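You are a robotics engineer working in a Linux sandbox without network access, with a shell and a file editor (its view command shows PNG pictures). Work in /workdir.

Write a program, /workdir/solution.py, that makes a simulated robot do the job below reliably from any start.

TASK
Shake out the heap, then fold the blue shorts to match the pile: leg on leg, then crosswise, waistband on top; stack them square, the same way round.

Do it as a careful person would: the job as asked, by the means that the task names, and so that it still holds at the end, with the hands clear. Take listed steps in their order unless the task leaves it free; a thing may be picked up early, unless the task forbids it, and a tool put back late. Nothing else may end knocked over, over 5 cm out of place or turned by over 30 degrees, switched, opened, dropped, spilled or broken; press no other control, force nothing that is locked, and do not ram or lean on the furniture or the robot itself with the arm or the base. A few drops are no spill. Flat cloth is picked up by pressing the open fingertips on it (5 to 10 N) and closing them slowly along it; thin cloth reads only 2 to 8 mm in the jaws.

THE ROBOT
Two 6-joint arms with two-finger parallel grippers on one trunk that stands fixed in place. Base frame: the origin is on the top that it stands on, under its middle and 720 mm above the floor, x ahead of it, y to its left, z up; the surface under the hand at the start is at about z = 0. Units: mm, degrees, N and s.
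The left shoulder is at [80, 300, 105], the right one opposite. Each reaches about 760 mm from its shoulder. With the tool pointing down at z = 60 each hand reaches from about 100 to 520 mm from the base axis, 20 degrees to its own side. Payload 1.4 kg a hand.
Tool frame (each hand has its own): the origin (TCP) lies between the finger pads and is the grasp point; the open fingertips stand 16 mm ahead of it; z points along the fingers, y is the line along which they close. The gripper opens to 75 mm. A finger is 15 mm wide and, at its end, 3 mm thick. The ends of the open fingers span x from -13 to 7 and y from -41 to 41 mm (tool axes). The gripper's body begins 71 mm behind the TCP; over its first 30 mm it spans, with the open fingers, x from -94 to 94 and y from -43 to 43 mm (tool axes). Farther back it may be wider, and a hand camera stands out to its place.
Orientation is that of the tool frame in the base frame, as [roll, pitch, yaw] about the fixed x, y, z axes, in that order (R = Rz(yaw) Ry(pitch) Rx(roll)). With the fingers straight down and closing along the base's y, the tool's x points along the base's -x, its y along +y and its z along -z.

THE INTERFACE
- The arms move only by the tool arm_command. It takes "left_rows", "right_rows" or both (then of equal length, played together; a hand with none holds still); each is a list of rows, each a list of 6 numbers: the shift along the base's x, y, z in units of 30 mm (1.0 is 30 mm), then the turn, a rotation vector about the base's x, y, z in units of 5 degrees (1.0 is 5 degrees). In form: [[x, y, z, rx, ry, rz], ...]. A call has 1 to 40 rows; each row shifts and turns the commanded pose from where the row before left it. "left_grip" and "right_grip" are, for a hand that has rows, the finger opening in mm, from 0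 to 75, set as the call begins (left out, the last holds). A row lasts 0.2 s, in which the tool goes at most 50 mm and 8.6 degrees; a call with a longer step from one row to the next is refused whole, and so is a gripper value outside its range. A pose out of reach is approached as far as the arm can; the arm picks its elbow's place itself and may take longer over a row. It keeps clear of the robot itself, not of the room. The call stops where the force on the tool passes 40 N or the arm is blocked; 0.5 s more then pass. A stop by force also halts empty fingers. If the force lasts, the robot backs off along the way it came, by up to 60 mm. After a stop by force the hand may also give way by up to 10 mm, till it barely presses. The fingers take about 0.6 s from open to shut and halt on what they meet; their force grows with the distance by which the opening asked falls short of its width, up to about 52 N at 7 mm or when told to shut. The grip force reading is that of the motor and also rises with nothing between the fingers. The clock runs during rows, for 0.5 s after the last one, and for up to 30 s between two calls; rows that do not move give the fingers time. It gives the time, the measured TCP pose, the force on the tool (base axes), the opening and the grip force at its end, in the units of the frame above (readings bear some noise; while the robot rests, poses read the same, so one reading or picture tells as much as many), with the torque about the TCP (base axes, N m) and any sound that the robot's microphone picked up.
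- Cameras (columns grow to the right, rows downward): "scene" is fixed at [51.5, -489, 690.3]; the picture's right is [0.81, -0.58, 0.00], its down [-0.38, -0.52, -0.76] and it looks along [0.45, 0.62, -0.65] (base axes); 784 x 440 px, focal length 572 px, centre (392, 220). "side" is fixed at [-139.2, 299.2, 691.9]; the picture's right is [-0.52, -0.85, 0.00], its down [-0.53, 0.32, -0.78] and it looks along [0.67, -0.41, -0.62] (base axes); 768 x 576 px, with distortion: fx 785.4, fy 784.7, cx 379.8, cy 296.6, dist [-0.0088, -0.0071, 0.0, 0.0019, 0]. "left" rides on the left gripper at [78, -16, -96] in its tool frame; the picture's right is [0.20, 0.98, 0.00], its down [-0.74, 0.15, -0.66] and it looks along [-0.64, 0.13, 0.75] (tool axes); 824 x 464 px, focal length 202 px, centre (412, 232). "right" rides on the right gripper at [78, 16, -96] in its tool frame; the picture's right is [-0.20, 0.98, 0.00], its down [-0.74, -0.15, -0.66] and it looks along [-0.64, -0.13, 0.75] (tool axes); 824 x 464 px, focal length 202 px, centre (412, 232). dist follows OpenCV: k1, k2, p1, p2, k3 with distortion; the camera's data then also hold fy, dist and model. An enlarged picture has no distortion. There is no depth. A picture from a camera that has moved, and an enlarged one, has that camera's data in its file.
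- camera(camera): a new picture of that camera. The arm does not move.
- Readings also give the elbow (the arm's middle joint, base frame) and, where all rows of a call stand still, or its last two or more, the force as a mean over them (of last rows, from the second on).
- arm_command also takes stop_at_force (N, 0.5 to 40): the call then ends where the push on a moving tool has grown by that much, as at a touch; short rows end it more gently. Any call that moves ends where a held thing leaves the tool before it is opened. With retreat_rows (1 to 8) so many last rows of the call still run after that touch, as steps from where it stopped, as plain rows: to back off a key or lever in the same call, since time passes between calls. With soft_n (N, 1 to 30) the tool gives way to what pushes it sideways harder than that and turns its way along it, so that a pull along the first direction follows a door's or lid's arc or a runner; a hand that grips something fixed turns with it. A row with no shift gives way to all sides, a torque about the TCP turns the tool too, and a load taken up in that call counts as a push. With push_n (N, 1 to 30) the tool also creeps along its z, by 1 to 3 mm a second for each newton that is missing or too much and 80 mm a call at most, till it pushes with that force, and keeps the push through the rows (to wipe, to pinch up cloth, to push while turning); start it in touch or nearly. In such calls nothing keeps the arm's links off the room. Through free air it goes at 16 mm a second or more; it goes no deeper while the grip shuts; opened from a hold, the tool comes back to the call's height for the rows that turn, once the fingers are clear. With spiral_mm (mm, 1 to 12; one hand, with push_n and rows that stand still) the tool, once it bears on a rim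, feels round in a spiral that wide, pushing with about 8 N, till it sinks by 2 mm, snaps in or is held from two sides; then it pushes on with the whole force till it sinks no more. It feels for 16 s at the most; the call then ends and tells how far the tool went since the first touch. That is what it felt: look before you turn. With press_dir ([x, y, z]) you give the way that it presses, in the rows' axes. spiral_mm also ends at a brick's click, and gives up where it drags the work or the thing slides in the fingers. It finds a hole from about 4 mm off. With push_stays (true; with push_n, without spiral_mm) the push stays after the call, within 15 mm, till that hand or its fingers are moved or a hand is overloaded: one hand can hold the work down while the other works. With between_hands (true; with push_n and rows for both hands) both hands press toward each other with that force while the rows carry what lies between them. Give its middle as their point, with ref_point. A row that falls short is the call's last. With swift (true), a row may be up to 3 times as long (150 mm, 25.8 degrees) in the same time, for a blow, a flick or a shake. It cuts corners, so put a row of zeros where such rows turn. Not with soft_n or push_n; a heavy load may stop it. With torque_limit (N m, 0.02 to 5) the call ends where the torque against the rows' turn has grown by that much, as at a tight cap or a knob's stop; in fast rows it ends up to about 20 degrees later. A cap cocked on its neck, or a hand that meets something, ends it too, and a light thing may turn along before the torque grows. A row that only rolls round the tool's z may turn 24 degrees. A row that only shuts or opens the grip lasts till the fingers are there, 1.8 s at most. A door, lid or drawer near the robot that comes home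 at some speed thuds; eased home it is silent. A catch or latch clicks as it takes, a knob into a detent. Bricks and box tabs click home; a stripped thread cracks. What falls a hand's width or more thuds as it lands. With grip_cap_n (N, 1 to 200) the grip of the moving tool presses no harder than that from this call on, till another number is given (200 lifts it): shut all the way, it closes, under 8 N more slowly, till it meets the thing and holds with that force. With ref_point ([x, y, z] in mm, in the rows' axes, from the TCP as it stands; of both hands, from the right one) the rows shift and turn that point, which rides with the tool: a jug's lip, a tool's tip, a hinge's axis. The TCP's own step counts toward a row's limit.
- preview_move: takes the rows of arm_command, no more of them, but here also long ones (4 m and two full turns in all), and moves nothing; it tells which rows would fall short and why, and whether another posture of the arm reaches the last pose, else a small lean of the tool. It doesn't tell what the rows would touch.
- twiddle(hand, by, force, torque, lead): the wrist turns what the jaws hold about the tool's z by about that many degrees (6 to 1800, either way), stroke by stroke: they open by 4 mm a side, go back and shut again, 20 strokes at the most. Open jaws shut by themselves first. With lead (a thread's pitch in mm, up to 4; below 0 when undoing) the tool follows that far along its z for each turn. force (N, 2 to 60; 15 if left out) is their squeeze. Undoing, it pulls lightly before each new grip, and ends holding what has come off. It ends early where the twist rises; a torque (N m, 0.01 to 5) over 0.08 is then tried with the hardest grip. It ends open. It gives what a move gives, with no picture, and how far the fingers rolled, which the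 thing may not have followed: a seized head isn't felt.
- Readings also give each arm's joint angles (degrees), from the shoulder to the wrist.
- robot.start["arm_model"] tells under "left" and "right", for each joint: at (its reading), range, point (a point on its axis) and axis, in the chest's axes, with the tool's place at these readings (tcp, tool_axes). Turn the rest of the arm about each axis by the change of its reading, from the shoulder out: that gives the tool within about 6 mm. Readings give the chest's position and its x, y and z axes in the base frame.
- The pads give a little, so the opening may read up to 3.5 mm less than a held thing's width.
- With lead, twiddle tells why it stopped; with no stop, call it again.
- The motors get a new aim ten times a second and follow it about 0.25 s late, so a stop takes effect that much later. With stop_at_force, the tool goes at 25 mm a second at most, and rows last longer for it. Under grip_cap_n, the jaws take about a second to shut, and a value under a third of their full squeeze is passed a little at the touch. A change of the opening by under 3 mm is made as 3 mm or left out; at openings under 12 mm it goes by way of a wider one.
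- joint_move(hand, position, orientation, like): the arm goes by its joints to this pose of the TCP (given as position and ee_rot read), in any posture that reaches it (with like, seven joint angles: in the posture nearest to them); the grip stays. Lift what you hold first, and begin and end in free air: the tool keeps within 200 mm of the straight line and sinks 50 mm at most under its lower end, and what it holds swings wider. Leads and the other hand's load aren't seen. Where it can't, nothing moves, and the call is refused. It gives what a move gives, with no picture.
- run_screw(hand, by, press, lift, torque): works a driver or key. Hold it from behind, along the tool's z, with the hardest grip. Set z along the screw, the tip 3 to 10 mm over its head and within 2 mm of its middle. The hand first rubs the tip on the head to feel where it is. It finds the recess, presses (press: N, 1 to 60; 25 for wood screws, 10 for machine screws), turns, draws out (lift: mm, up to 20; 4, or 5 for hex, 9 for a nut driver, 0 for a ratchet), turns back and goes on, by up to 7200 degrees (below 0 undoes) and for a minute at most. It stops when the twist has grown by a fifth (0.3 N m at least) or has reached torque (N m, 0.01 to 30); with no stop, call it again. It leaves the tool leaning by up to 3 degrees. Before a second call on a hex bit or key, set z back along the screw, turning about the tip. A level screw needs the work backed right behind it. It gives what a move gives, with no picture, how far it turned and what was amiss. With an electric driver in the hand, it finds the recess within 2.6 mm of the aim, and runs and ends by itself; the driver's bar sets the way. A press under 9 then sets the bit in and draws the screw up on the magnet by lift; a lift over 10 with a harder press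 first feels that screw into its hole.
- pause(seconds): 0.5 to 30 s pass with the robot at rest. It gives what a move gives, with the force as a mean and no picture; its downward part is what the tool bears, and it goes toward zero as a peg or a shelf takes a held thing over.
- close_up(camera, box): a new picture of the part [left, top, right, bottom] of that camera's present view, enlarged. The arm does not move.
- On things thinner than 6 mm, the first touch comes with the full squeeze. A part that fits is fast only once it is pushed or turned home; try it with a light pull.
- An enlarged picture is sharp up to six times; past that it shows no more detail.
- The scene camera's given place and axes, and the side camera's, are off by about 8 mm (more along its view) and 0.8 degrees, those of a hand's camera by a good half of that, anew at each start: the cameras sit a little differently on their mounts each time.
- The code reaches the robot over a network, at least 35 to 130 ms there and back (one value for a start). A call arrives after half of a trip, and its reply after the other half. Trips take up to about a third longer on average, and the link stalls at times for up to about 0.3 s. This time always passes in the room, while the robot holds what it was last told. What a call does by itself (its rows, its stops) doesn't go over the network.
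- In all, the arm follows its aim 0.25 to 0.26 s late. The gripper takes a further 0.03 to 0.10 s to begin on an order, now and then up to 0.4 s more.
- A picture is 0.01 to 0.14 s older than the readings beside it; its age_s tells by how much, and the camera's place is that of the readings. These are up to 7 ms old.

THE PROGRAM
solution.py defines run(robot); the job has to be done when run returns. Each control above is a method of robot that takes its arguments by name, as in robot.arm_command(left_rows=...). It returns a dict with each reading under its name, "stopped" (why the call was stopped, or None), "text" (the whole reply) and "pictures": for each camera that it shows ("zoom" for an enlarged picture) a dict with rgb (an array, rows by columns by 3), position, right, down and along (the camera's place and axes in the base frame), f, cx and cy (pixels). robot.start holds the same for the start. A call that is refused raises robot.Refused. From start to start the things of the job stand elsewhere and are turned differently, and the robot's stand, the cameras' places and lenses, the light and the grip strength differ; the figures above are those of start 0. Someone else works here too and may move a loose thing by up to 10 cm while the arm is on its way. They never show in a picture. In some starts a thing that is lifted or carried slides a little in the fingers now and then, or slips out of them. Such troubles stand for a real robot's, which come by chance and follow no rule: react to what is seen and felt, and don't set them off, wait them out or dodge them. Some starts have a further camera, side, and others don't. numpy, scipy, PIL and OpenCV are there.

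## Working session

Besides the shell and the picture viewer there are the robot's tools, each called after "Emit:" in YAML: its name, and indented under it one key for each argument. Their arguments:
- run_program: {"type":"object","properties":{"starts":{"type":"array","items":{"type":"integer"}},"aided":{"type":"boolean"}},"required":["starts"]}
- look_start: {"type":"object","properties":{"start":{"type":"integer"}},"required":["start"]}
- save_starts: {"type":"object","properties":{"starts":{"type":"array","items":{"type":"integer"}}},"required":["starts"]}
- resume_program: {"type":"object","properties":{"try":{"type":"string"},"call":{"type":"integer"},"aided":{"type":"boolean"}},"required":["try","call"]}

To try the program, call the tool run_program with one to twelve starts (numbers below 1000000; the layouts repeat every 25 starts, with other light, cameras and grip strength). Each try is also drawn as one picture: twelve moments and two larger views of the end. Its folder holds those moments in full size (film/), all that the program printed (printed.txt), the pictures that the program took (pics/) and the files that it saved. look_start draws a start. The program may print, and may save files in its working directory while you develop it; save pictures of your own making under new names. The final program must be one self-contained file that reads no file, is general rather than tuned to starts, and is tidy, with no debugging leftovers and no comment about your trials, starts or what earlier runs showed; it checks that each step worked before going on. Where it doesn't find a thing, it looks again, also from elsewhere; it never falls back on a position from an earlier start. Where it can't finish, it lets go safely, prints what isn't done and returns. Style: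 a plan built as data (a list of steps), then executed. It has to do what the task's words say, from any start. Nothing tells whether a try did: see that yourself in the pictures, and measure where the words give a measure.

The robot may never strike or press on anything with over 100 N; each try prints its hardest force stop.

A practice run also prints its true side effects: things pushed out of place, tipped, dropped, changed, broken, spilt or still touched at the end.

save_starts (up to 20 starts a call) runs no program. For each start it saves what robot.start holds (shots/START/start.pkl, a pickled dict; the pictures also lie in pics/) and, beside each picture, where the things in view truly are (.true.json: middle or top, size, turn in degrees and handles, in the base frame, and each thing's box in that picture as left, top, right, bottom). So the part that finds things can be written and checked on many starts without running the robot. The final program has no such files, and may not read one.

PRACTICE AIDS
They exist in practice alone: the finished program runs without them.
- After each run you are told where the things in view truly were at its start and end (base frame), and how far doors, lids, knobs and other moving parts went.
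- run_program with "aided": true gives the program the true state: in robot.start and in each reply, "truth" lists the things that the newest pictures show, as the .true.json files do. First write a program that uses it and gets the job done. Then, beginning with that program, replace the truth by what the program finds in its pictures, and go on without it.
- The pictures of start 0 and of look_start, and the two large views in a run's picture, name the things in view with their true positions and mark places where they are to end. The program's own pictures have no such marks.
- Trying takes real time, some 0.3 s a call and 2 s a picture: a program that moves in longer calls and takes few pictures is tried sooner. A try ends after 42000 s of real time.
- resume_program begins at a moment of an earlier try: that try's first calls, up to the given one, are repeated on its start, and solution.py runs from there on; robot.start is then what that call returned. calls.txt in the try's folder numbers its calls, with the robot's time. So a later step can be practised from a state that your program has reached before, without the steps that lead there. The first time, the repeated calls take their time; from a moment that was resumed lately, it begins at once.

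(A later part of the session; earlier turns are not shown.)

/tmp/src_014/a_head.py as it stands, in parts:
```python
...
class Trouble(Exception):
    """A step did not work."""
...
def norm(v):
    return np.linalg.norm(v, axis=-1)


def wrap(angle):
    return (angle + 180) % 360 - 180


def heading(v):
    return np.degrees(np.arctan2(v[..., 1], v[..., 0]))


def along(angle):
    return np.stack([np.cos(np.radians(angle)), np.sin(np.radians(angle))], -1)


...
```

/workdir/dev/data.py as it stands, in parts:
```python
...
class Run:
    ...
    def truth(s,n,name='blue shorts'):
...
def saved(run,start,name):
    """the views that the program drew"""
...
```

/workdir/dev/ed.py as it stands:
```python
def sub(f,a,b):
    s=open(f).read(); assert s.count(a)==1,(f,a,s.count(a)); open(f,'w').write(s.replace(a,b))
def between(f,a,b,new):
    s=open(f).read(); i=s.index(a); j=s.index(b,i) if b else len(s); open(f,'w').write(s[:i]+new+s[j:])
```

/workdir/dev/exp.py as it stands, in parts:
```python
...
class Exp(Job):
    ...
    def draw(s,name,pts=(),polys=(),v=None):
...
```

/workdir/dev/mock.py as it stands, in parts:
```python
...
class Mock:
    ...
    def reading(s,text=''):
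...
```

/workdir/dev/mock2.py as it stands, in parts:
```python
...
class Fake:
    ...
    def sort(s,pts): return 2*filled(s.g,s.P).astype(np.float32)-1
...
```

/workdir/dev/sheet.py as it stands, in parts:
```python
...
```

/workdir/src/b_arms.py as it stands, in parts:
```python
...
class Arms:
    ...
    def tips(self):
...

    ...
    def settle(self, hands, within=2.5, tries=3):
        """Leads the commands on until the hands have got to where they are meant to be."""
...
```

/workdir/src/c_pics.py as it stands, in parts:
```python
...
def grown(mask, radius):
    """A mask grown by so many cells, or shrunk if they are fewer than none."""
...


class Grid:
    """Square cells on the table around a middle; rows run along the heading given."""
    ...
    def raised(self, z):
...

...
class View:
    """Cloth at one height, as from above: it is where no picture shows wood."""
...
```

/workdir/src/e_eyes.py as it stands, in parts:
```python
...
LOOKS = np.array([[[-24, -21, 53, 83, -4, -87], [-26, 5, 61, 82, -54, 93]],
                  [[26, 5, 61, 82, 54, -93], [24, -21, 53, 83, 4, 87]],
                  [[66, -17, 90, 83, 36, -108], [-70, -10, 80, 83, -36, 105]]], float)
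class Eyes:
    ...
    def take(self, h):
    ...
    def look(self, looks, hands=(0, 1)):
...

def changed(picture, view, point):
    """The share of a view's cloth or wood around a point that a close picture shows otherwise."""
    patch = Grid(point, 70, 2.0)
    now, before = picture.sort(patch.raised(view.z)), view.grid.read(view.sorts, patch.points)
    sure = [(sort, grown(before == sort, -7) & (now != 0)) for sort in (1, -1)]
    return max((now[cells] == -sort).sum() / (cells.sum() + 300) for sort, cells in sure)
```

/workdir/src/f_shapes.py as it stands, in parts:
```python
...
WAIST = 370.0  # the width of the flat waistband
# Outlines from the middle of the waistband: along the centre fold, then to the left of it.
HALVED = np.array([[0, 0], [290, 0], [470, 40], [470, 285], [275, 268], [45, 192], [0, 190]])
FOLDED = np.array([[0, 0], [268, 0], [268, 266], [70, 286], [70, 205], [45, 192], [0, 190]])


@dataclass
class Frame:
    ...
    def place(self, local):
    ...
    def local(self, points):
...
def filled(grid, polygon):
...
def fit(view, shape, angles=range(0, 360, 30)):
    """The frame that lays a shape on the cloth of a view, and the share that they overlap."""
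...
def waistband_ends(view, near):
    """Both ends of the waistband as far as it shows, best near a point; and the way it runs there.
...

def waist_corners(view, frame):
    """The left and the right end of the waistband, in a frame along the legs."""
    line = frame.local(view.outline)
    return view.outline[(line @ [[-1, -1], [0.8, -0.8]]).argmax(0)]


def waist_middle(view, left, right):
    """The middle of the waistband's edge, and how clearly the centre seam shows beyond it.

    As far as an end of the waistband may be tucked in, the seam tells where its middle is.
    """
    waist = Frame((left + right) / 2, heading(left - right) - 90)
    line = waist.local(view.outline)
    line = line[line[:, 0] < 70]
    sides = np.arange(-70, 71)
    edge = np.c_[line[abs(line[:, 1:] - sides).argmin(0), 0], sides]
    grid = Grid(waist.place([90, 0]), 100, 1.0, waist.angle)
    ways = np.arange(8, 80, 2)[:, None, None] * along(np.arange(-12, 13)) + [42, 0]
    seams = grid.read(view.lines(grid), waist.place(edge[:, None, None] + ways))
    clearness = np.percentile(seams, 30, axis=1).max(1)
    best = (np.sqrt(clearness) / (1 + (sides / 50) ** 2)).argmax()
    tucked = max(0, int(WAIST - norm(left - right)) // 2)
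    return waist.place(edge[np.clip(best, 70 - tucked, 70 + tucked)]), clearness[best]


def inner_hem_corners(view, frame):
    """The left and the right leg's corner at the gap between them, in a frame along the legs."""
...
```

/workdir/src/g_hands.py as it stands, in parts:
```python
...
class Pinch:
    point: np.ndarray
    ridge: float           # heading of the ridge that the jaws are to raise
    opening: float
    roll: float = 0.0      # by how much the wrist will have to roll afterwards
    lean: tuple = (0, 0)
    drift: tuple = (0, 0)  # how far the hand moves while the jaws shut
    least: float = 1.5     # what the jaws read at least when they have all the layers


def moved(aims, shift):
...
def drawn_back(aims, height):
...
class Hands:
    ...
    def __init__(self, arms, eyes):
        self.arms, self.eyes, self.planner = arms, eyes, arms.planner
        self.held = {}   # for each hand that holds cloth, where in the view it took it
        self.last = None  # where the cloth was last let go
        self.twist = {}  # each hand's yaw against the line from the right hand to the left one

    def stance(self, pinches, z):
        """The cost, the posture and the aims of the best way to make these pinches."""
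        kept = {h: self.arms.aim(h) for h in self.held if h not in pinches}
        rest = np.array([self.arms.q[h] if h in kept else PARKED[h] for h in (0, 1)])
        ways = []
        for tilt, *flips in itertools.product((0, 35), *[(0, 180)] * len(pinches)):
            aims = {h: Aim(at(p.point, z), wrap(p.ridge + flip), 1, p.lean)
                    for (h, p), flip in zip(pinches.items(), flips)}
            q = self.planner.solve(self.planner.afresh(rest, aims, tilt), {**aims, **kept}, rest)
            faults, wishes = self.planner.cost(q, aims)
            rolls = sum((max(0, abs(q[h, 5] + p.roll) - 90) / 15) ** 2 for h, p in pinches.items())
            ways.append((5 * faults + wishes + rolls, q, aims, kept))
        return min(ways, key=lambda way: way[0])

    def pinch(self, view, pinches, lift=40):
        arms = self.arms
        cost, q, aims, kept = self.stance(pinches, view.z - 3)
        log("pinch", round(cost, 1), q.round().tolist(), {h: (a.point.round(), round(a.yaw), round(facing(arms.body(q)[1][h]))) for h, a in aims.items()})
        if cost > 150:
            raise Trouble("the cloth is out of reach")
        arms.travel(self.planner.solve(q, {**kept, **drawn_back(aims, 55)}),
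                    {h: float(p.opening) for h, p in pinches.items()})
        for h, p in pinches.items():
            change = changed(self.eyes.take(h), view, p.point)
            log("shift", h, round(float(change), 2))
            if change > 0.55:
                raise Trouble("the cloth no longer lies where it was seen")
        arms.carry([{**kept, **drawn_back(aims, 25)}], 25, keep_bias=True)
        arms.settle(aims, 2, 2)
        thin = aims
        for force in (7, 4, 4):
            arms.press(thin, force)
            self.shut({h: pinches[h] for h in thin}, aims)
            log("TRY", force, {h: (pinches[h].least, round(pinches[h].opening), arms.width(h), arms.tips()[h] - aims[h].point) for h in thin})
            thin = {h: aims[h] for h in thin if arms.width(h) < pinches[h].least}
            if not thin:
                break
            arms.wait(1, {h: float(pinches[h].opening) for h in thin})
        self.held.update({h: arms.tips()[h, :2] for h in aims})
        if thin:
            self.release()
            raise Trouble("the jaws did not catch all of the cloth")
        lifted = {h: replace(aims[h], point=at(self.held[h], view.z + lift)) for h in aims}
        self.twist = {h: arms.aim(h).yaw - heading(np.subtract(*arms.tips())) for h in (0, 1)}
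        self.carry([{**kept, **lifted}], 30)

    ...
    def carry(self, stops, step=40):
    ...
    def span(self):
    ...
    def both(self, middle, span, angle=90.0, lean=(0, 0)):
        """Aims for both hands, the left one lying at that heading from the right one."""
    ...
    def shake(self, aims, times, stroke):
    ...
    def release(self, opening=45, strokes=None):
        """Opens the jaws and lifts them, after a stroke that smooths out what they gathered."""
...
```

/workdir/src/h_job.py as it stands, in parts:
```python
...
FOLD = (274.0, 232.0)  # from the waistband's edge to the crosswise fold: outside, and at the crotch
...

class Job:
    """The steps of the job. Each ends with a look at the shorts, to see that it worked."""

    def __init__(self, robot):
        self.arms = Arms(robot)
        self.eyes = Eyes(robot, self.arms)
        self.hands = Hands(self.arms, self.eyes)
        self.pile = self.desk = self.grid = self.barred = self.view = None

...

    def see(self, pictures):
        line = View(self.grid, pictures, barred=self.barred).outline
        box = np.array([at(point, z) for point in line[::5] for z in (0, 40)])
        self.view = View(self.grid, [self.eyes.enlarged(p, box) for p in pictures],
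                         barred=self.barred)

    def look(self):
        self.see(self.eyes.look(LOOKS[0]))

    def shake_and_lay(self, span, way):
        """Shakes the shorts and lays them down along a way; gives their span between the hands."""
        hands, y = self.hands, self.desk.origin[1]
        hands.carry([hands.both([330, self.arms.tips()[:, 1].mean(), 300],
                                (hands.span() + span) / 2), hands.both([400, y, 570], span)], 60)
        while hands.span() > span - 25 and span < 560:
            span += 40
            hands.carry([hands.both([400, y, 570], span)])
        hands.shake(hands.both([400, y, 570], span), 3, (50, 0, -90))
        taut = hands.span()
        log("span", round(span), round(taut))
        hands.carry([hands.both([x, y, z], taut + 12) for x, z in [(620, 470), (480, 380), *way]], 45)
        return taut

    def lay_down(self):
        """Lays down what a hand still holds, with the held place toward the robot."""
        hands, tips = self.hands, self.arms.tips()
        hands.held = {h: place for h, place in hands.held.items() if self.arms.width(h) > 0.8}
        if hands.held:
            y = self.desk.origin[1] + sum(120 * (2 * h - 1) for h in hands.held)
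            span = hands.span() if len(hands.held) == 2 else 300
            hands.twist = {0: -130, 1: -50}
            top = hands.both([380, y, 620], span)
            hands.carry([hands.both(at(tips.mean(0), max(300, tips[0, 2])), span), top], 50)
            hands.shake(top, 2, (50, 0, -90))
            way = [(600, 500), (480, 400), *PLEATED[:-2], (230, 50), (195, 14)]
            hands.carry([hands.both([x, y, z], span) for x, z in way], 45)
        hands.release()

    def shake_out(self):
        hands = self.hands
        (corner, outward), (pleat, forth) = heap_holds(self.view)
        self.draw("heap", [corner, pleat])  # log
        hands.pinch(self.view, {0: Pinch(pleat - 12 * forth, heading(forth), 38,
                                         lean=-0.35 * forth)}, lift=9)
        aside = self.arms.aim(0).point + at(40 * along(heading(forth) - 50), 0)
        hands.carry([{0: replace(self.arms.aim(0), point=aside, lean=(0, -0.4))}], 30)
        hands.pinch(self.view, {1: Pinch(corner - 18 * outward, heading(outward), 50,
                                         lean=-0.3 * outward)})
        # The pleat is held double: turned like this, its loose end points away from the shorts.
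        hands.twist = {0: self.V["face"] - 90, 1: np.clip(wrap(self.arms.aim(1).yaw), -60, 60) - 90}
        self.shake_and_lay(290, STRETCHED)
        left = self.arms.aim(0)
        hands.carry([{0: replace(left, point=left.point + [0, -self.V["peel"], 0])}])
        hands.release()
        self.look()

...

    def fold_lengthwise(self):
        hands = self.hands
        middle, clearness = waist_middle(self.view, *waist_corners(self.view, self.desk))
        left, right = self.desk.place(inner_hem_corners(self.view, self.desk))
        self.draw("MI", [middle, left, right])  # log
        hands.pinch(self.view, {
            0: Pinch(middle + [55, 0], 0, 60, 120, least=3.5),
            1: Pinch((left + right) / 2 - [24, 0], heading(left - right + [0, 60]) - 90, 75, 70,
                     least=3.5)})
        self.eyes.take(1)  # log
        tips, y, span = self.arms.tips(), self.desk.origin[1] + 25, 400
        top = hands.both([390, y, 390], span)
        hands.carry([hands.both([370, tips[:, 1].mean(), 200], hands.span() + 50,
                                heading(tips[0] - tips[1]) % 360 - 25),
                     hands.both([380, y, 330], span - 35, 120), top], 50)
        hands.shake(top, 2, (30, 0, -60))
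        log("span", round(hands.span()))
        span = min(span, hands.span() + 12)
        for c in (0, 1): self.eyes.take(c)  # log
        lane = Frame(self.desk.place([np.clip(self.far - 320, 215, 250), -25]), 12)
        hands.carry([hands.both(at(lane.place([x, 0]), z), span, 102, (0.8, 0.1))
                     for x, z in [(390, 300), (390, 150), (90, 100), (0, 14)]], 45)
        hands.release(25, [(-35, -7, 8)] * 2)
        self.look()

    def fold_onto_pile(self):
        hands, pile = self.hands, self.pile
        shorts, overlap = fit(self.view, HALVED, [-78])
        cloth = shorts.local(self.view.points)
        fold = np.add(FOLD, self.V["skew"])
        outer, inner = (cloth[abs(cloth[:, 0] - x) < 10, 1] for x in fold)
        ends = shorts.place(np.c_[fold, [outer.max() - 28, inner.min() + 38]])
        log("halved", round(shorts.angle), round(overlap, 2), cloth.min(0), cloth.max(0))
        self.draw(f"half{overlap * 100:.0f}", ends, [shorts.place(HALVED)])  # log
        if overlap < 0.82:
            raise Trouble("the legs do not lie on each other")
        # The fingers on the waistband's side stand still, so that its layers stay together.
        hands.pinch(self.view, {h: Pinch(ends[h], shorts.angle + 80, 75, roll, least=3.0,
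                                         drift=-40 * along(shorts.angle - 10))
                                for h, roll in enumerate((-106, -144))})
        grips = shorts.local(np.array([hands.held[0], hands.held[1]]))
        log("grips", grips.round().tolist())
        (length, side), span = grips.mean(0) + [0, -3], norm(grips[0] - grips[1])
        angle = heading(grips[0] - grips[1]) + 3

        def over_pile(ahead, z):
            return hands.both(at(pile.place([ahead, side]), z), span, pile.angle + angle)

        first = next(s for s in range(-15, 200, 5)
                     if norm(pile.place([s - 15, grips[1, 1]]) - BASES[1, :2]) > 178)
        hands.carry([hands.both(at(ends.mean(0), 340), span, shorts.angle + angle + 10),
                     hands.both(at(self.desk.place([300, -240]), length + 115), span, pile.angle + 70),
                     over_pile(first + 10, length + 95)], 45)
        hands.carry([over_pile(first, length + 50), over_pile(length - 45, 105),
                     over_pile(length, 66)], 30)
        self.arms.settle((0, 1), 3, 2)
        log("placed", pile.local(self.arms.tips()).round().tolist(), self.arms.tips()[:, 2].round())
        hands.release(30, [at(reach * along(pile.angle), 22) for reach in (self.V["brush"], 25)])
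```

View /workdir/view/a.jpg

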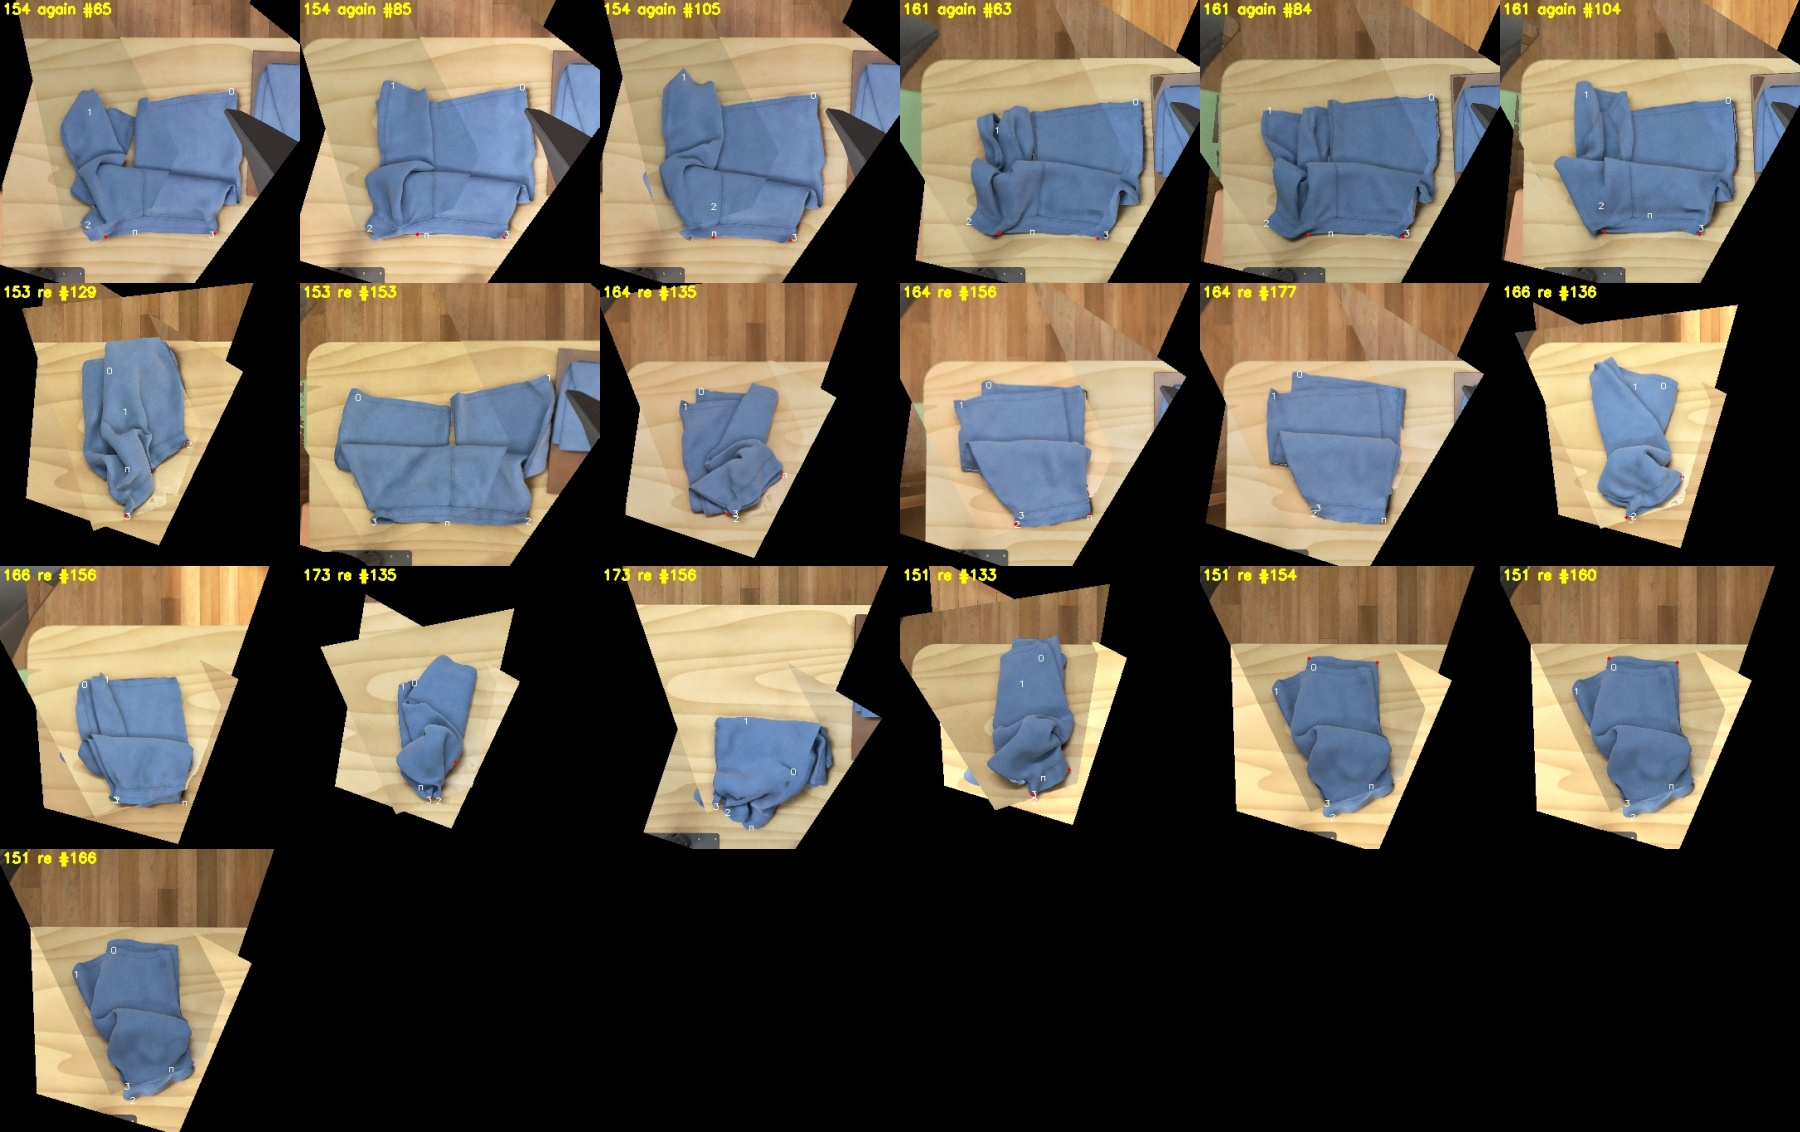

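```bash
cd /workdir; cat > /tmp/wc.py <<'E'
import sys; sys.path.insert(0,'/workdir/dev')
from data import *
def wc(v,w):
    line=v.outline; line=line[line[:,0]<line[:,0].min()+75]
    return line[(line@[[-1,-1],[w,-w]]).argmax(0)]
for run,name in (('019','first'),('019','MI'),('019','again'),('015','spread0')):
  for d in sorted(glob.glob(f'runs/{run}_*')):
    s=int(d.split('start')[1])
    if name=='again' and s not in(154,161): continue
    for v in saved(run,s,name):
        oc=np.array(v.R.truth(v.n)['own_corners'])[2:,:2]
        print(name,s,*[norm(wc(v,w)-oc).round().astype(int) for w in (.8,1.2,1.6,2.2)],end=' | ')
  print()
E
python3 /tmp/wc.py | sed 's/  */ /g;s/\[ /[/g'; ls shots/13/pics shots/22/pics; python3 dev/sheet.py 2 784 shots/13/pics/*scene.png shots/22/pics/*scene.png
```

```text
first 150 [3 7] [3 7] [3 7] [3 78] | first 151 [3 8] [3 8] [5 6] [5 73] | first 153 [2 3] [2 3] [1 5] [1 5] | first 154 [29 13] [21 13] [21 11] [21 55] | first 157 [2 8] [2 8] [2 8] [2 8] | first 161 [60 11] [7 9] [5 9] [5 9] | first 162 [3 8] [3 8] [4 8] [6 8] | first 164 [4 7] [4 7] [4 6] [6 6] | first 166 [6 2] [4 2] [2 2] [2 2] | first 168 [3 2] [3 0] [3 0] [3 0] | first 171 [6 8] [2 8] [2 8] [1 8] | first 173 [2 4] [2 4] [4 4] [4 4] | 
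MI 150 [4 13] [4 13] [4 96] [4 96] | MI 151 [11 15] [11 14] [11 12] [11 44] | MI 153 [3 12] [4 13] [4 13] [4 13] | MI 157 [1 12] [1 12] [1 13] [1 14] | MI 162 [8 6] [8 6] [10 6] [13 39] | MI 164 [2 11] [2 9] [2 8] [4 12] | MI 166 [8 6] [10 7] [10 7] [10 62] | MI 168 [4 10] [4 8] [5 8] [5 54] | MI 171 [7 9] [7 9] [7 8] [7 10] | MI 173 [3 17] [5 17] [5 15] [5 63] | 
again 154 [37 8] [20 8] [20 10] [20 12] | again 154 [25 8] [25 6] [23 6] [23 6] | again 154 [103 12] [104 10] [104 8] [104 12] | again 161 [17 9] [3 9] [3 38] [1 38] | again 161 [16 10] [4 10] [2 10] [2 33] | again 161 [75 14] [72 12] [59 24] [64 32] | 
spread0 125 [45 10] [45 8] [45 8] [83 8] | spread0 129 [6 4] [6 4] [6 4] [6 4] | spread0 130 [5 8] [6 8] [6 10] [6 10] | spread0 131 [6 7] [6 8] [8 8] [10 8] | spread0 132 [53 2] [53 2] [58 2] [90 2] | spread0 134 [1 8] [1 8] [1 9] [1 9] | spread0 135 [6 3] [8 3] [8 3] [89 3] | spread0 136 [47 4] [90 4] [101 4] [101 4] | spread0 140 [4 2] [4 2] [4 2] [89 2] | spread0 142 [5 8] [6 8] [8 10] [8 18] | spread0 145 [6 3] [8 3] [8 3] [8 3] | spread0 148 [59 2] [106 2] [106 2] [106 2] | 
shots/13/pics:
000_left.json
000_left.png
000_left.true.json
000_right.json
000_right.png
000_right.true.json
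000_scene.json
000_scene.png
000_scene.true.json
000_side.json
000_side.png
000_side.true.json

shots/22/pics:
000_left.json
000_left.png
000_left.true.json
000_right.json
000_right.png
000_right.true.json
000_scene.json
000_scene.png
000_scene.true.json
000_side.json
000_side.png
000_side.true.json
```

View /workdir/view/a.jpg

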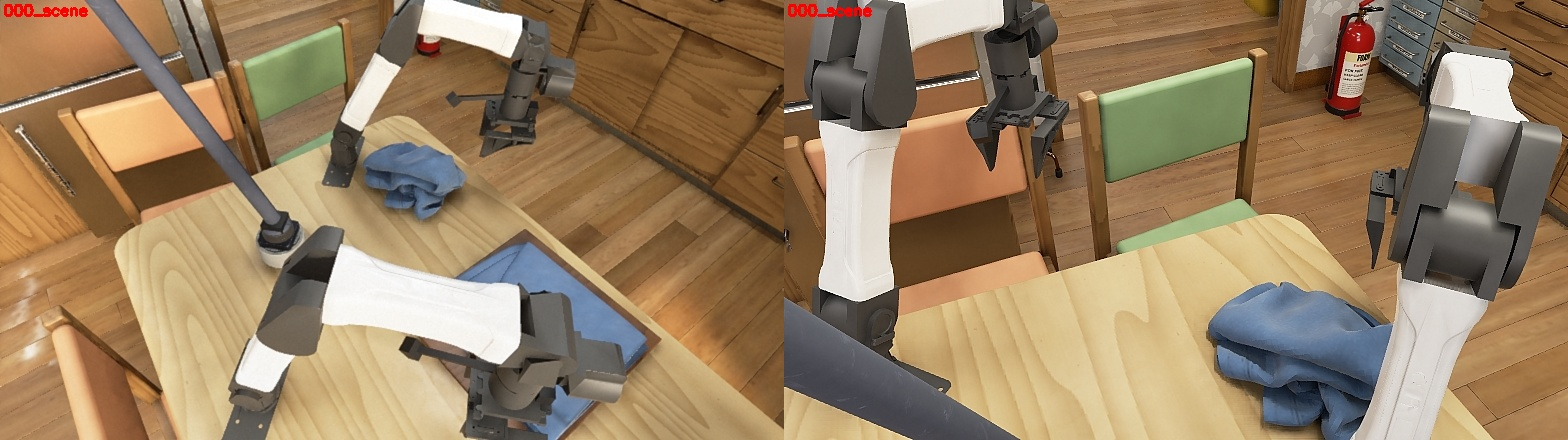

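```bash
cd /workdir; cp -r src old/src_019; python3 - <<'E'
import sys; sys.path.insert(0,'dev')
from ed import *
between('src/f_shapes.py','def waist_corners','def waist_middle','''def waist_corners(view, frame):
    """The left and the right end of the waistband, in a frame along the legs."""
    line = frame.local(view.outline)
    line = line[line[:, 0] < line[:, 0].min() + 75]
    return frame.place(line[(line @ [[-1, -1], [1.35, -0.9]]).argmax(0)])


''')
between('src/e_eyes.py','def changed',None,'''def bared(picture, view, point):
    """The area around a point where a view had cloth and a newer picture shows wood."""
    grid = view.grid
    inside = grown(view.cloth, -7) & (norm(grid.points - point) < 180)
    return (picture.sort(grid.raised(view.z))[inside] < 0).sum() * grid.cell ** 2


''')
between('src/g_hands.py','        for h, p in pinches.items():\n            change','        arms.carry([{**kept, **drawn_back(aims, 25)}]','''        if not kept and any(bared(self.eyes.take(h), view, p.point) > 2000
                            for h, p in pinches.items()):
            raise Trouble("the cloth no longer lies where it was seen")
''')
sub('src/g_hands.py','''        self.held = {}   # for each hand that holds cloth, where in the view it took it
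        self.last = None  # where the cloth was last let go
        self.twist = {}  # each hand's yaw against the line from the right hand to the left one
''','''        self.held = {}    # for each hand that holds cloth, where it took it
        self.twist = {}   # each hand's yaw against the line from the right hand to the left one
        self.last = None  # where the cloth was last let go
        self.lifts = 0    # how often the cloth has been lifted
''')
sub('src/g_hands.py','''        self.carry([{**kept, **lifted}], 30)''','''        self.lifts += 1
        self.carry([{**kept, **lifted}], 30)''')
f='src/h_job.py'
between(f,'FOLD = ','class Job','''FOLD = (264.0, 252.0)  # from the waistband's edge to the crosswise pinches: outside, and inside
# Ways, as (x, z), to lay hanging shorts down: stretched out, or with a pleat to keep the hems near.
STRETCHED = [(330, 190), (250, 70), (190, 14)]
PLEATED = [(360, 335), (275, 320), (285, 280), (380, 195), (205, 25), (175, 14)]


''')
between(f,'        self.pile = self.desk','    def see(','''        self.pile = self.pile_view = None  # the frame of the pile's top shorts, and a view of them
        self.desk = self.grid = None       # the frame and the cells of the place beside the pile
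        self.barred = self.view = None     # the cells that the pile covers; the shorts as last seen
        self.waist_near = False            # whether they lie with their waistband toward the robot

    def find_pile(self, pictures):
        grid = Grid((250, -100), (500, 700), 3.0)
        shorts = self.view is not None and grown(filled(grid, self.view.outline), 5)
        view = View(grid, pictures, 40, shorts)
        pile, overlap = fit(view, FOLDED)
        log("pile", pile, overlap)
        if overlap < 0.8:
            raise Trouble("the pile is not in view")
        self.pile, self.pile_view = pile, view
        self.arms.planner.bumps[2:] = [(pile.place(MIDDLE), 180, 45)]

    def survey(self):
        pictures = self.eyes.survey()
        self.find_pile(pictures)
        self.desk = Frame(np.array([0, self.pile.place(MIDDLE)[1] + 410]), 0)
        self.grid = Grid(self.desk.place([400, 0]), (340, 360), 2.0)
        self.barred = grown(filled(self.grid, self.pile.place(FOLDED)), 14)
        self.see(pictures[-2:])

''')
between(f,'    def look(self):','    def lay_down','''    def look(self):
        try:
            self.see(self.eyes.look(LOOKS[0]))
        except Trouble:
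            self.see(self.eyes.look(LOOKS[1]))

    def shake_and_lay(self, span, *ways):
        """Shakes the shorts and lays them along ways; gives their span between the hands."""
        hands, y = self.hands, self.desk.origin[1]
        hands.carry([hands.both([330, self.arms.tips()[:, 1].mean(), 300],
                                (hands.span() + span) / 2), hands.both([400, y, 570], span)], 60)
        while hands.span() > span - 25 and span < 560:
            span += 40
            hands.carry([hands.both([400, y, 570], span)])
        hands.shake(hands.both([400, y, 570], span), 3, (50, 0, -90))
        taut = hands.span()
        log("span", round(span), round(taut))
        for way in [[(620, 470), (480, 380), *ways[0]], *ways[1:]]:
            hands.carry([hands.both([x, y, z], taut + 12) for x, z in way], 45)
            if len(ways) > 1 and way is not ways[-1]: self.peek()  # log
        return taut

''')
sub(f,'''        if hands.held:
            y =''','''        if hands.held:
            self.waist_near = False
            y =''')
between(f,'        hands.twist = {0: self.V["face"]','    def fold_lengthwise','''        hands.twist = {0: -135, 1: np.clip(wrap(self.arms.aim(1).yaw), -60, 60) - 90}
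        self.shake_and_lay(290, STRETCHED)
        hands.carry([moved({0: self.arms.aim(0)}, [0, -75, 0])])
        hands.release()
        self.waist_near = True
        self.look()

    def spread(self):
        hands = self.hands
        if self.waist_near:
            ends = [(tip, -90) for tip in waist_corners(self.view, self.desk)]
        else:
            ends = waistband_ends(self.view, hands.last)
        self.draw("first", [e[0] for e in ends])  # log
        hands.pinch(self.view, {h: Pinch(Frame(tip, way).place([8 - 16 * h, 10]), way, 40)
                                for h, (tip, way) in enumerate(ends)})
        taut = self.shake_and_lay(hands.span() + 70, STRETCHED, PLEATED[self.V["skip"]:])
        hands.release()
        self.waist_near = taut < WAIST + 30
        self.look()
        if not WAIST - 62 < taut < WAIST + 30:
            raise Trouble("the hands did not hold the two ends of the waistband")

    def pair_legs(self):
        """Lays the legs' inner corners so close together that one pinch takes both."""
        for _ in range(3):
            left, right = self.desk.place(inner_hem_corners(self.view, self.desk))
            log("hems", left, right)
            if abs(left - right)[0] < 20 and norm(left - right) < self.V["gap"] + 10 * _:
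                return
            self.draw("pair", [left, right])  # log
            self.hands.pinch(self.view, {0: Pinch(left + [-16, 22], -75, 40)}, lift=20)
            self.hands.carry([moved({0: self.arms.aim(0)}, at(right - left + [0, 8], -8))])
            self.arms.settle([0], 4, 1)
            self.hands.release(30)
            self.look()
        raise Trouble("the legs do not stay side by side")

''')
sub(f,'''75, 70,
                     least=3.5)})
        self.eyes.take(1)  # log
''','''75, 70,
                     least=2.85)})
        self.waist_near = False
''')
sub(f,'''        for c in (0, 1): self.eyes.take(c)  # log
        lane = Frame(self.desk.place([np.clip(self.far - 320, 215, 250), -25]), 12)
''','''        lane = Frame(self.desk.place([np.clip(self.pile.place(MIDDLE)[0] - 110, 215, 250), -25]), 12)
''')
sub(f,'middle, clearness = waist_middle','middle = waist_middle')
sub('src/f_shapes.py',', 70 + tucked)]), clearness[best]',', 70 + tucked)])')
sub('src/f_shapes.py',"""The middle of the waistband's edge, and how clearly the centre seam shows beyond it.""","The middle of the waistband's edge.")
sub('src/f_shapes.py',"tucked in, the seam tells","tucked in, the centre seam tells")
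sub('src/f_shapes.py','''[45, 192], [0, 190]])


@dataclass''','''[45, 192], [0, 190]])
MIDDLE = np.array([136, 145])  # of the folded shorts


@dataclass''')
between(f,'        hands.release(25, [(-35, -7, 8)] * 2)',None,'''        hands.release(25, [(-35, -7, 8)] * 2)
        self.look()
        self.draw("half")  # log
        if fit(self.view, HALVED, [-78])[1] < 0.82:
            raise Trouble("the legs do not lie on each other")

    def check_pile(self):
        log("bared", bared(self.eyes.take(1), self.pile_view, self.pile.place(MIDDLE)))
        if bared(self.eyes.take(1), self.pile_view, self.pile.place(MIDDLE)) > 1500:
            self.find_pile(self.eyes.look(LOOKS[2]) + self.eyes.look(LOOKS[1]))

    def fold_onto_pile(self):
        hands, pile = self.hands, self.pile
        shorts, overlap = fit(self.view, HALVED, [-78])
        cloth = shorts.local(self.view.points)
        fold = np.add(FOLD, self.V["skew"])
        outer, inner = (cloth[abs(cloth[:, 0] - x) < 10, 1] for x in fold)
        ends = shorts.place(np.c_[fold, [outer.max() - 31, inner.min() + 38]])
        log("halved", round(shorts.angle), round(overlap, 2), cloth.min(0), cloth.max(0))
        # The fingers on the waistband's side stand still, so that its layers stay together.
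        hands.pinch(self.view, {h: Pinch(ends[h], shorts.angle + 80, 75, roll, least=3.0,
                                         drift=-40 * along(shorts.angle - 10), either_way=False)
                                for h, roll in enumerate((-106, -144))})
        grips = shorts.local(np.array([hands.held[0], hands.held[1]]))
        (length, side), span = grips.mean(0) + [-2, -2], norm(grips[0] - grips[1]) - 12
        angle = 90 + (heading(grips[0] - grips[1]) - 90) * 2 / 3
        log("grips", grips.round().tolist(), round(span), round(hands.span()))

        def over_pile(ahead, z):
            return hands.both(at(pile.place([ahead, side]), z), span, pile.angle + angle)

        first = next(s for s in range(self.V["first"], 200, 5)
                     if norm(pile.place([s - 15, grips[1, 1]]) - BASES[1, :2]) > 178)
        hands.carry([hands.both(at(ends.mean(0), 340), span, shorts.angle + angle + 10),
                     hands.both(at(self.desk.place([300, -240]), length + 115), span, pile.angle + 70),
                     over_pile(first + 10, length + 95)], 45)
        self.peek()  # log
        hands.carry([over_pile(first, length + 50), over_pile(length - 45, 105),
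                     over_pile(length, 66)], 30)
        self.arms.settle((0, 1), 3, 1)
        log("placed", first, pile.local(self.arms.tips()).round().tolist(), self.arms.tips()[:, 2].round())
        hands.release(30, [at(reach * along(pile.angle), 22) for reach in (0, 20)])

    def check_stack(self):
        grid = Grid(self.pile.place(MIDDLE), 230, 2.0, self.pile.angle)
        view = View(grid, self.eyes.look(LOOKS[1]) + self.eyes.look(LOOKS[2], [1]), 56)
        cloth, pile = self.pile.local(view.points), self.pile.local(self.pile_view.points)
        off = np.r_[cloth.min(0) - pile.min(0), cloth.max(0) - pile.max(0)]
        log("edges", cloth.min(0).round(), cloth.max(0).round(), off.round())
        if abs(off).max() > 25:
            raise Trouble(f"an edge of the shorts lies {abs(off).max():.0f} mm from the pile's")


# ---------------------------------------------------------------------------- the plan

@dataclass
class Step:
    name: str
    action: object
    back: int = 0   # how many steps to go back if it fails after lifting the cloth
    tries: int = 4


PLAN = [
    Step("find the pile and the heap", Job.survey, tries=2),
    Step("shake out the heap", Job.shake_out, back=-1),
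    Step("spread the shorts by their waistband", Job.spread),
    Step("lay the legs side by side", Job.pair_legs, back=1, tries=3),
    Step("fold leg on leg", Job.fold_lengthwise, back=2, tries=3),
    Step("see where the pile is", Job.check_pile, tries=2),
    Step("fold crosswise onto the pile", Job.fold_onto_pile, back=4, tries=3),
    Step("have the stack square", Job.check_stack, tries=1),
]
TIME_LIMIT = 700  # s


def run(robot):
    carry_out(Job(robot), PLAN, (Trouble, robot.Refused))


def carry_out(job, plan, troubles):
    index, failures = 0, [0] * len(plan)
    while index < len(plan):
        step, lifts = plan[index], job.hands.lifts
        try:
            step.action(job)
            index += 1
        except troubles as trouble:
            print(f"Could not {step.name}: {trouble}.")
            log("TROUBLE", step.name, trouble)
            failures[index] += 1
            spent = failures[index] >= step.tries or job.arms.reading["time_s"] > TIME_LIMIT
            if not job.start_afresh(troubles) or spent:
                print("Not done: " + "; ".join(step.name for step in plan[index:]) + ".")
                return
            if job.hands.lifts > lifts:
                index -= step.back
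    print("The shorts lie folded on the pile.")
''')
sub(f,'    def shake_out(self):','''    def start_afresh(self, troubles):
        """Puts down what is held and looks again; tells whether the job can go on from there."""
        for let_go in (self.lay_down, self.hands.release, self.hands.release):
            try:
                let_go()
                if self.view is not None and not np.allclose(self.arms.q, LOOKS[0]):
                    self.look()
                return True
            except troubles as trouble:
                print(f"Could not start afresh: {trouble}.")
        return False

    def shake_out(self):''')
sub('src/g_hands.py','''    least: float = 1.5     # what the jaws read at least when they have all the layers
''','''    least: float = 1.5     # what the jaws read at least when they have all the layers
    either_way: bool = True  # whether the hand may also face the other way along the ridge
''')
sub('src/g_hands.py','''itertools.product((0, 35), *[(0, 180)] * len(pinches)):''','''itertools.product((0, 35), *turns):''')
sub('src/g_hands.py','''        ways = []
''','''        ways, turns = [], [(0, 180) if p.either_way else (0,) for p in pinches.values()]
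''')
E
grep -h "^pinch" runs/019_start{151,153,157,162,164,166,173}/log.txt | sed 's/array//g; s/  */ /g; s/\.0\b//g' | awk -F'[][]' '{print}' | grep -E "\[\[-[23][0-9], [2-5][0-9], " | cut -c1-170; cat dev/mock.py
```

```text
pinch 3142.7 [[-31, 41, 76, 60, -11, 111], [55, 75, 30, 19, 21, 30]] {0: (([498., 116., 0.]), -96, -143), 1: (([507., 263., 0.]), 87, 15)}
pinch 3140.8 [[-31, 42, 75, 60, -11, 111], [55, 75, 30, 19, 21, 30]] {0: (([498., 116., 0.]), -95, -143), 1: (([507., 263., 0.]), 87, 15)}
pinch 10.5 [[-27, 44, 68, 57, -3, -26], [68, 30, 94, 44, 30, 61]] {0: (([468., 83., 0.]), -1, -1), 1: (([265., 77., 0.]), -1, 1)}
pinch 9.8 [[-21, 26, 97, 49, 1, -5], [75, 37, 82, 39, 19, 37]] {0: (([401., 169., 0.]), -8, -16), 1: (([220., 157., 0.]), 18, 32)}
pinch 10.6 [[-35, 48, 61, 72, 4, 115], [72, 19, 110, 27, 35, 65]] {0: (([471., 49., 0.]), -179, -152), 1: (([272., 51., 0.]), 1, 5)}
pinch 10.2 [[-29, 39, 76, 52, -6, -24], [72, 32, 90, 46, 32, 66]] {0: (([455., 82., 0.]), -2, -2), 1: (([254., 95., 0.]), -2, 0)}
pinch 9.5 [[-21, 25, 100, 31, -10, -18], [70, 43, 72, 55, 26, 64]] {0: (([467., 159., 0.]), 2, -2), 1: (([253., 142., 0.]), 2, 6)}
pinch 9.1 [[-26, 28, 96, 33, -9, -20], [70, 35, 84, 48, 26, 65]] {0: (([467., 117., 0.]), 0, -2), 1: (([263., 106., 0.]), 0, 1)}
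import sys,os,pickle,json,glob,numpy as np; sys.path.insert(0,'/workdir/dev')
from kin import Kin,Rot
import core
class Refused(Exception): pass
class Mock:
    Refused=Refused
    def __init__(s,n):
        s.start=pickle.load(open(f'/workdir/shots/{n}/start.pkl','rb')); s.k={h:Kin(h) for h in core.HANDS}; s.t=0; s.w={h:75 for h in core.HANDS}
        s.p={h:(np.array(s.start[h+'_position']),Rot.from_euler('xyz',s.start[h+'_ee_rot'],degrees=True).as_matrix()) for h in core.HANDS}
        s.truth=s.start['truth']=sum([json.load(open(f))['things'] for f in glob.glob(f'/workdir/shots/{n}/pics/*.true.json')],[]); s.pl=core.Planner(core.skeleton)
    def q(s): return np.array([s.k[h].ik(*s.p[h]) for h in core.HANDS])
    def reading(s,text=''):
        r=dict(time_s=round(s.t,1),stopped=None,text=text)
        for h,q,sg in zip(core.HANDS,s.q(),(-1,1)):
            r.update({h+'_position':list(s.p[h][0]),h+'_wrist_force':[0,0,0],h+'_gripper_force':0,h+'_grip_width':s.w[h],h+'_joint angles':[sg*q[0],q[1],0,q[2],q[3],90+sg*q[4],sg*q[5]]})
        return r
    def arm_command(s,**kw):
        worst=0; jump=0; assert len(kw['left_rows'])<=40
        for rows in zip(kw['left_rows'],kw['right_rows']):
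            q0=s.q()
            for h,row in zip(core.HANDS,np.array(rows)):
                f=3 if kw.get('swift') else 1; assert np.linalg.norm(row[:3])*30<=50*f and np.linalg.norm(row[3:])*5<=8.6*f
                s.p[h]=(s.p[h][0]+row[:3]*30,Rot.from_rotvec(row[3:]*5,degrees=True).as_matrix()@s.p[h][1]); s.w[h]=max(4,kw.get(h+'_grip',s.w[h]))
            s.t+=.2; os.environ.get("V") and s.pl.cost(s.q(),{})[0]>60 and min(s.p[h][0][2] for h in s.p)>0 and print(round(s.t,1),round(s.pl.cost(s.q(),{})[0]),s.q().round().tolist(),[s.p[h][0].round().tolist() for h in s.p]); worst=max(worst,s.pl.cost(s.q(),{})[0]*(min(s.p[h][0][2] for h in s.p)>0)); jump=max(jump,abs(s.q()-q0).max())
        s.t+=.6
        return s.reading(f'fault {worst:.1f} jump {jump:.0f} q {s.q().round().astype(int).tolist()}')
    def camera(s,camera):
        p=dict(s.start['pictures'][camera])
        if camera in core.HANDS:
            R0=Rot.from_euler('xyz',s.start[camera+'_ee_rot'],degrees=True).as_matrix(); P,R=s.p[camera]; D=R@R0.T
            p['position']=P+D@(np.array(p['position'])-s.start[camera+'_position'])
            for k in('right','down','along'): p[k]=D@p[k]
        return dict(pictures={camera:p},truth=s.truth)
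    def close_up(s,camera,box): return dict(pictures={'zoom':s.camera(camera)['pictures'][camera]},truth=s.truth)
if __name__=='__main__':
    os.environ['START']=sys.argv[1]; os.makedirs('/tmp/mock',exist_ok=True); os.chdir('/tmp/mock'); open('log.txt','w')
    sys.path.insert(0,'/workdir'); import solution; solution.run(Mock(int(sys.argv[1])%25))
```

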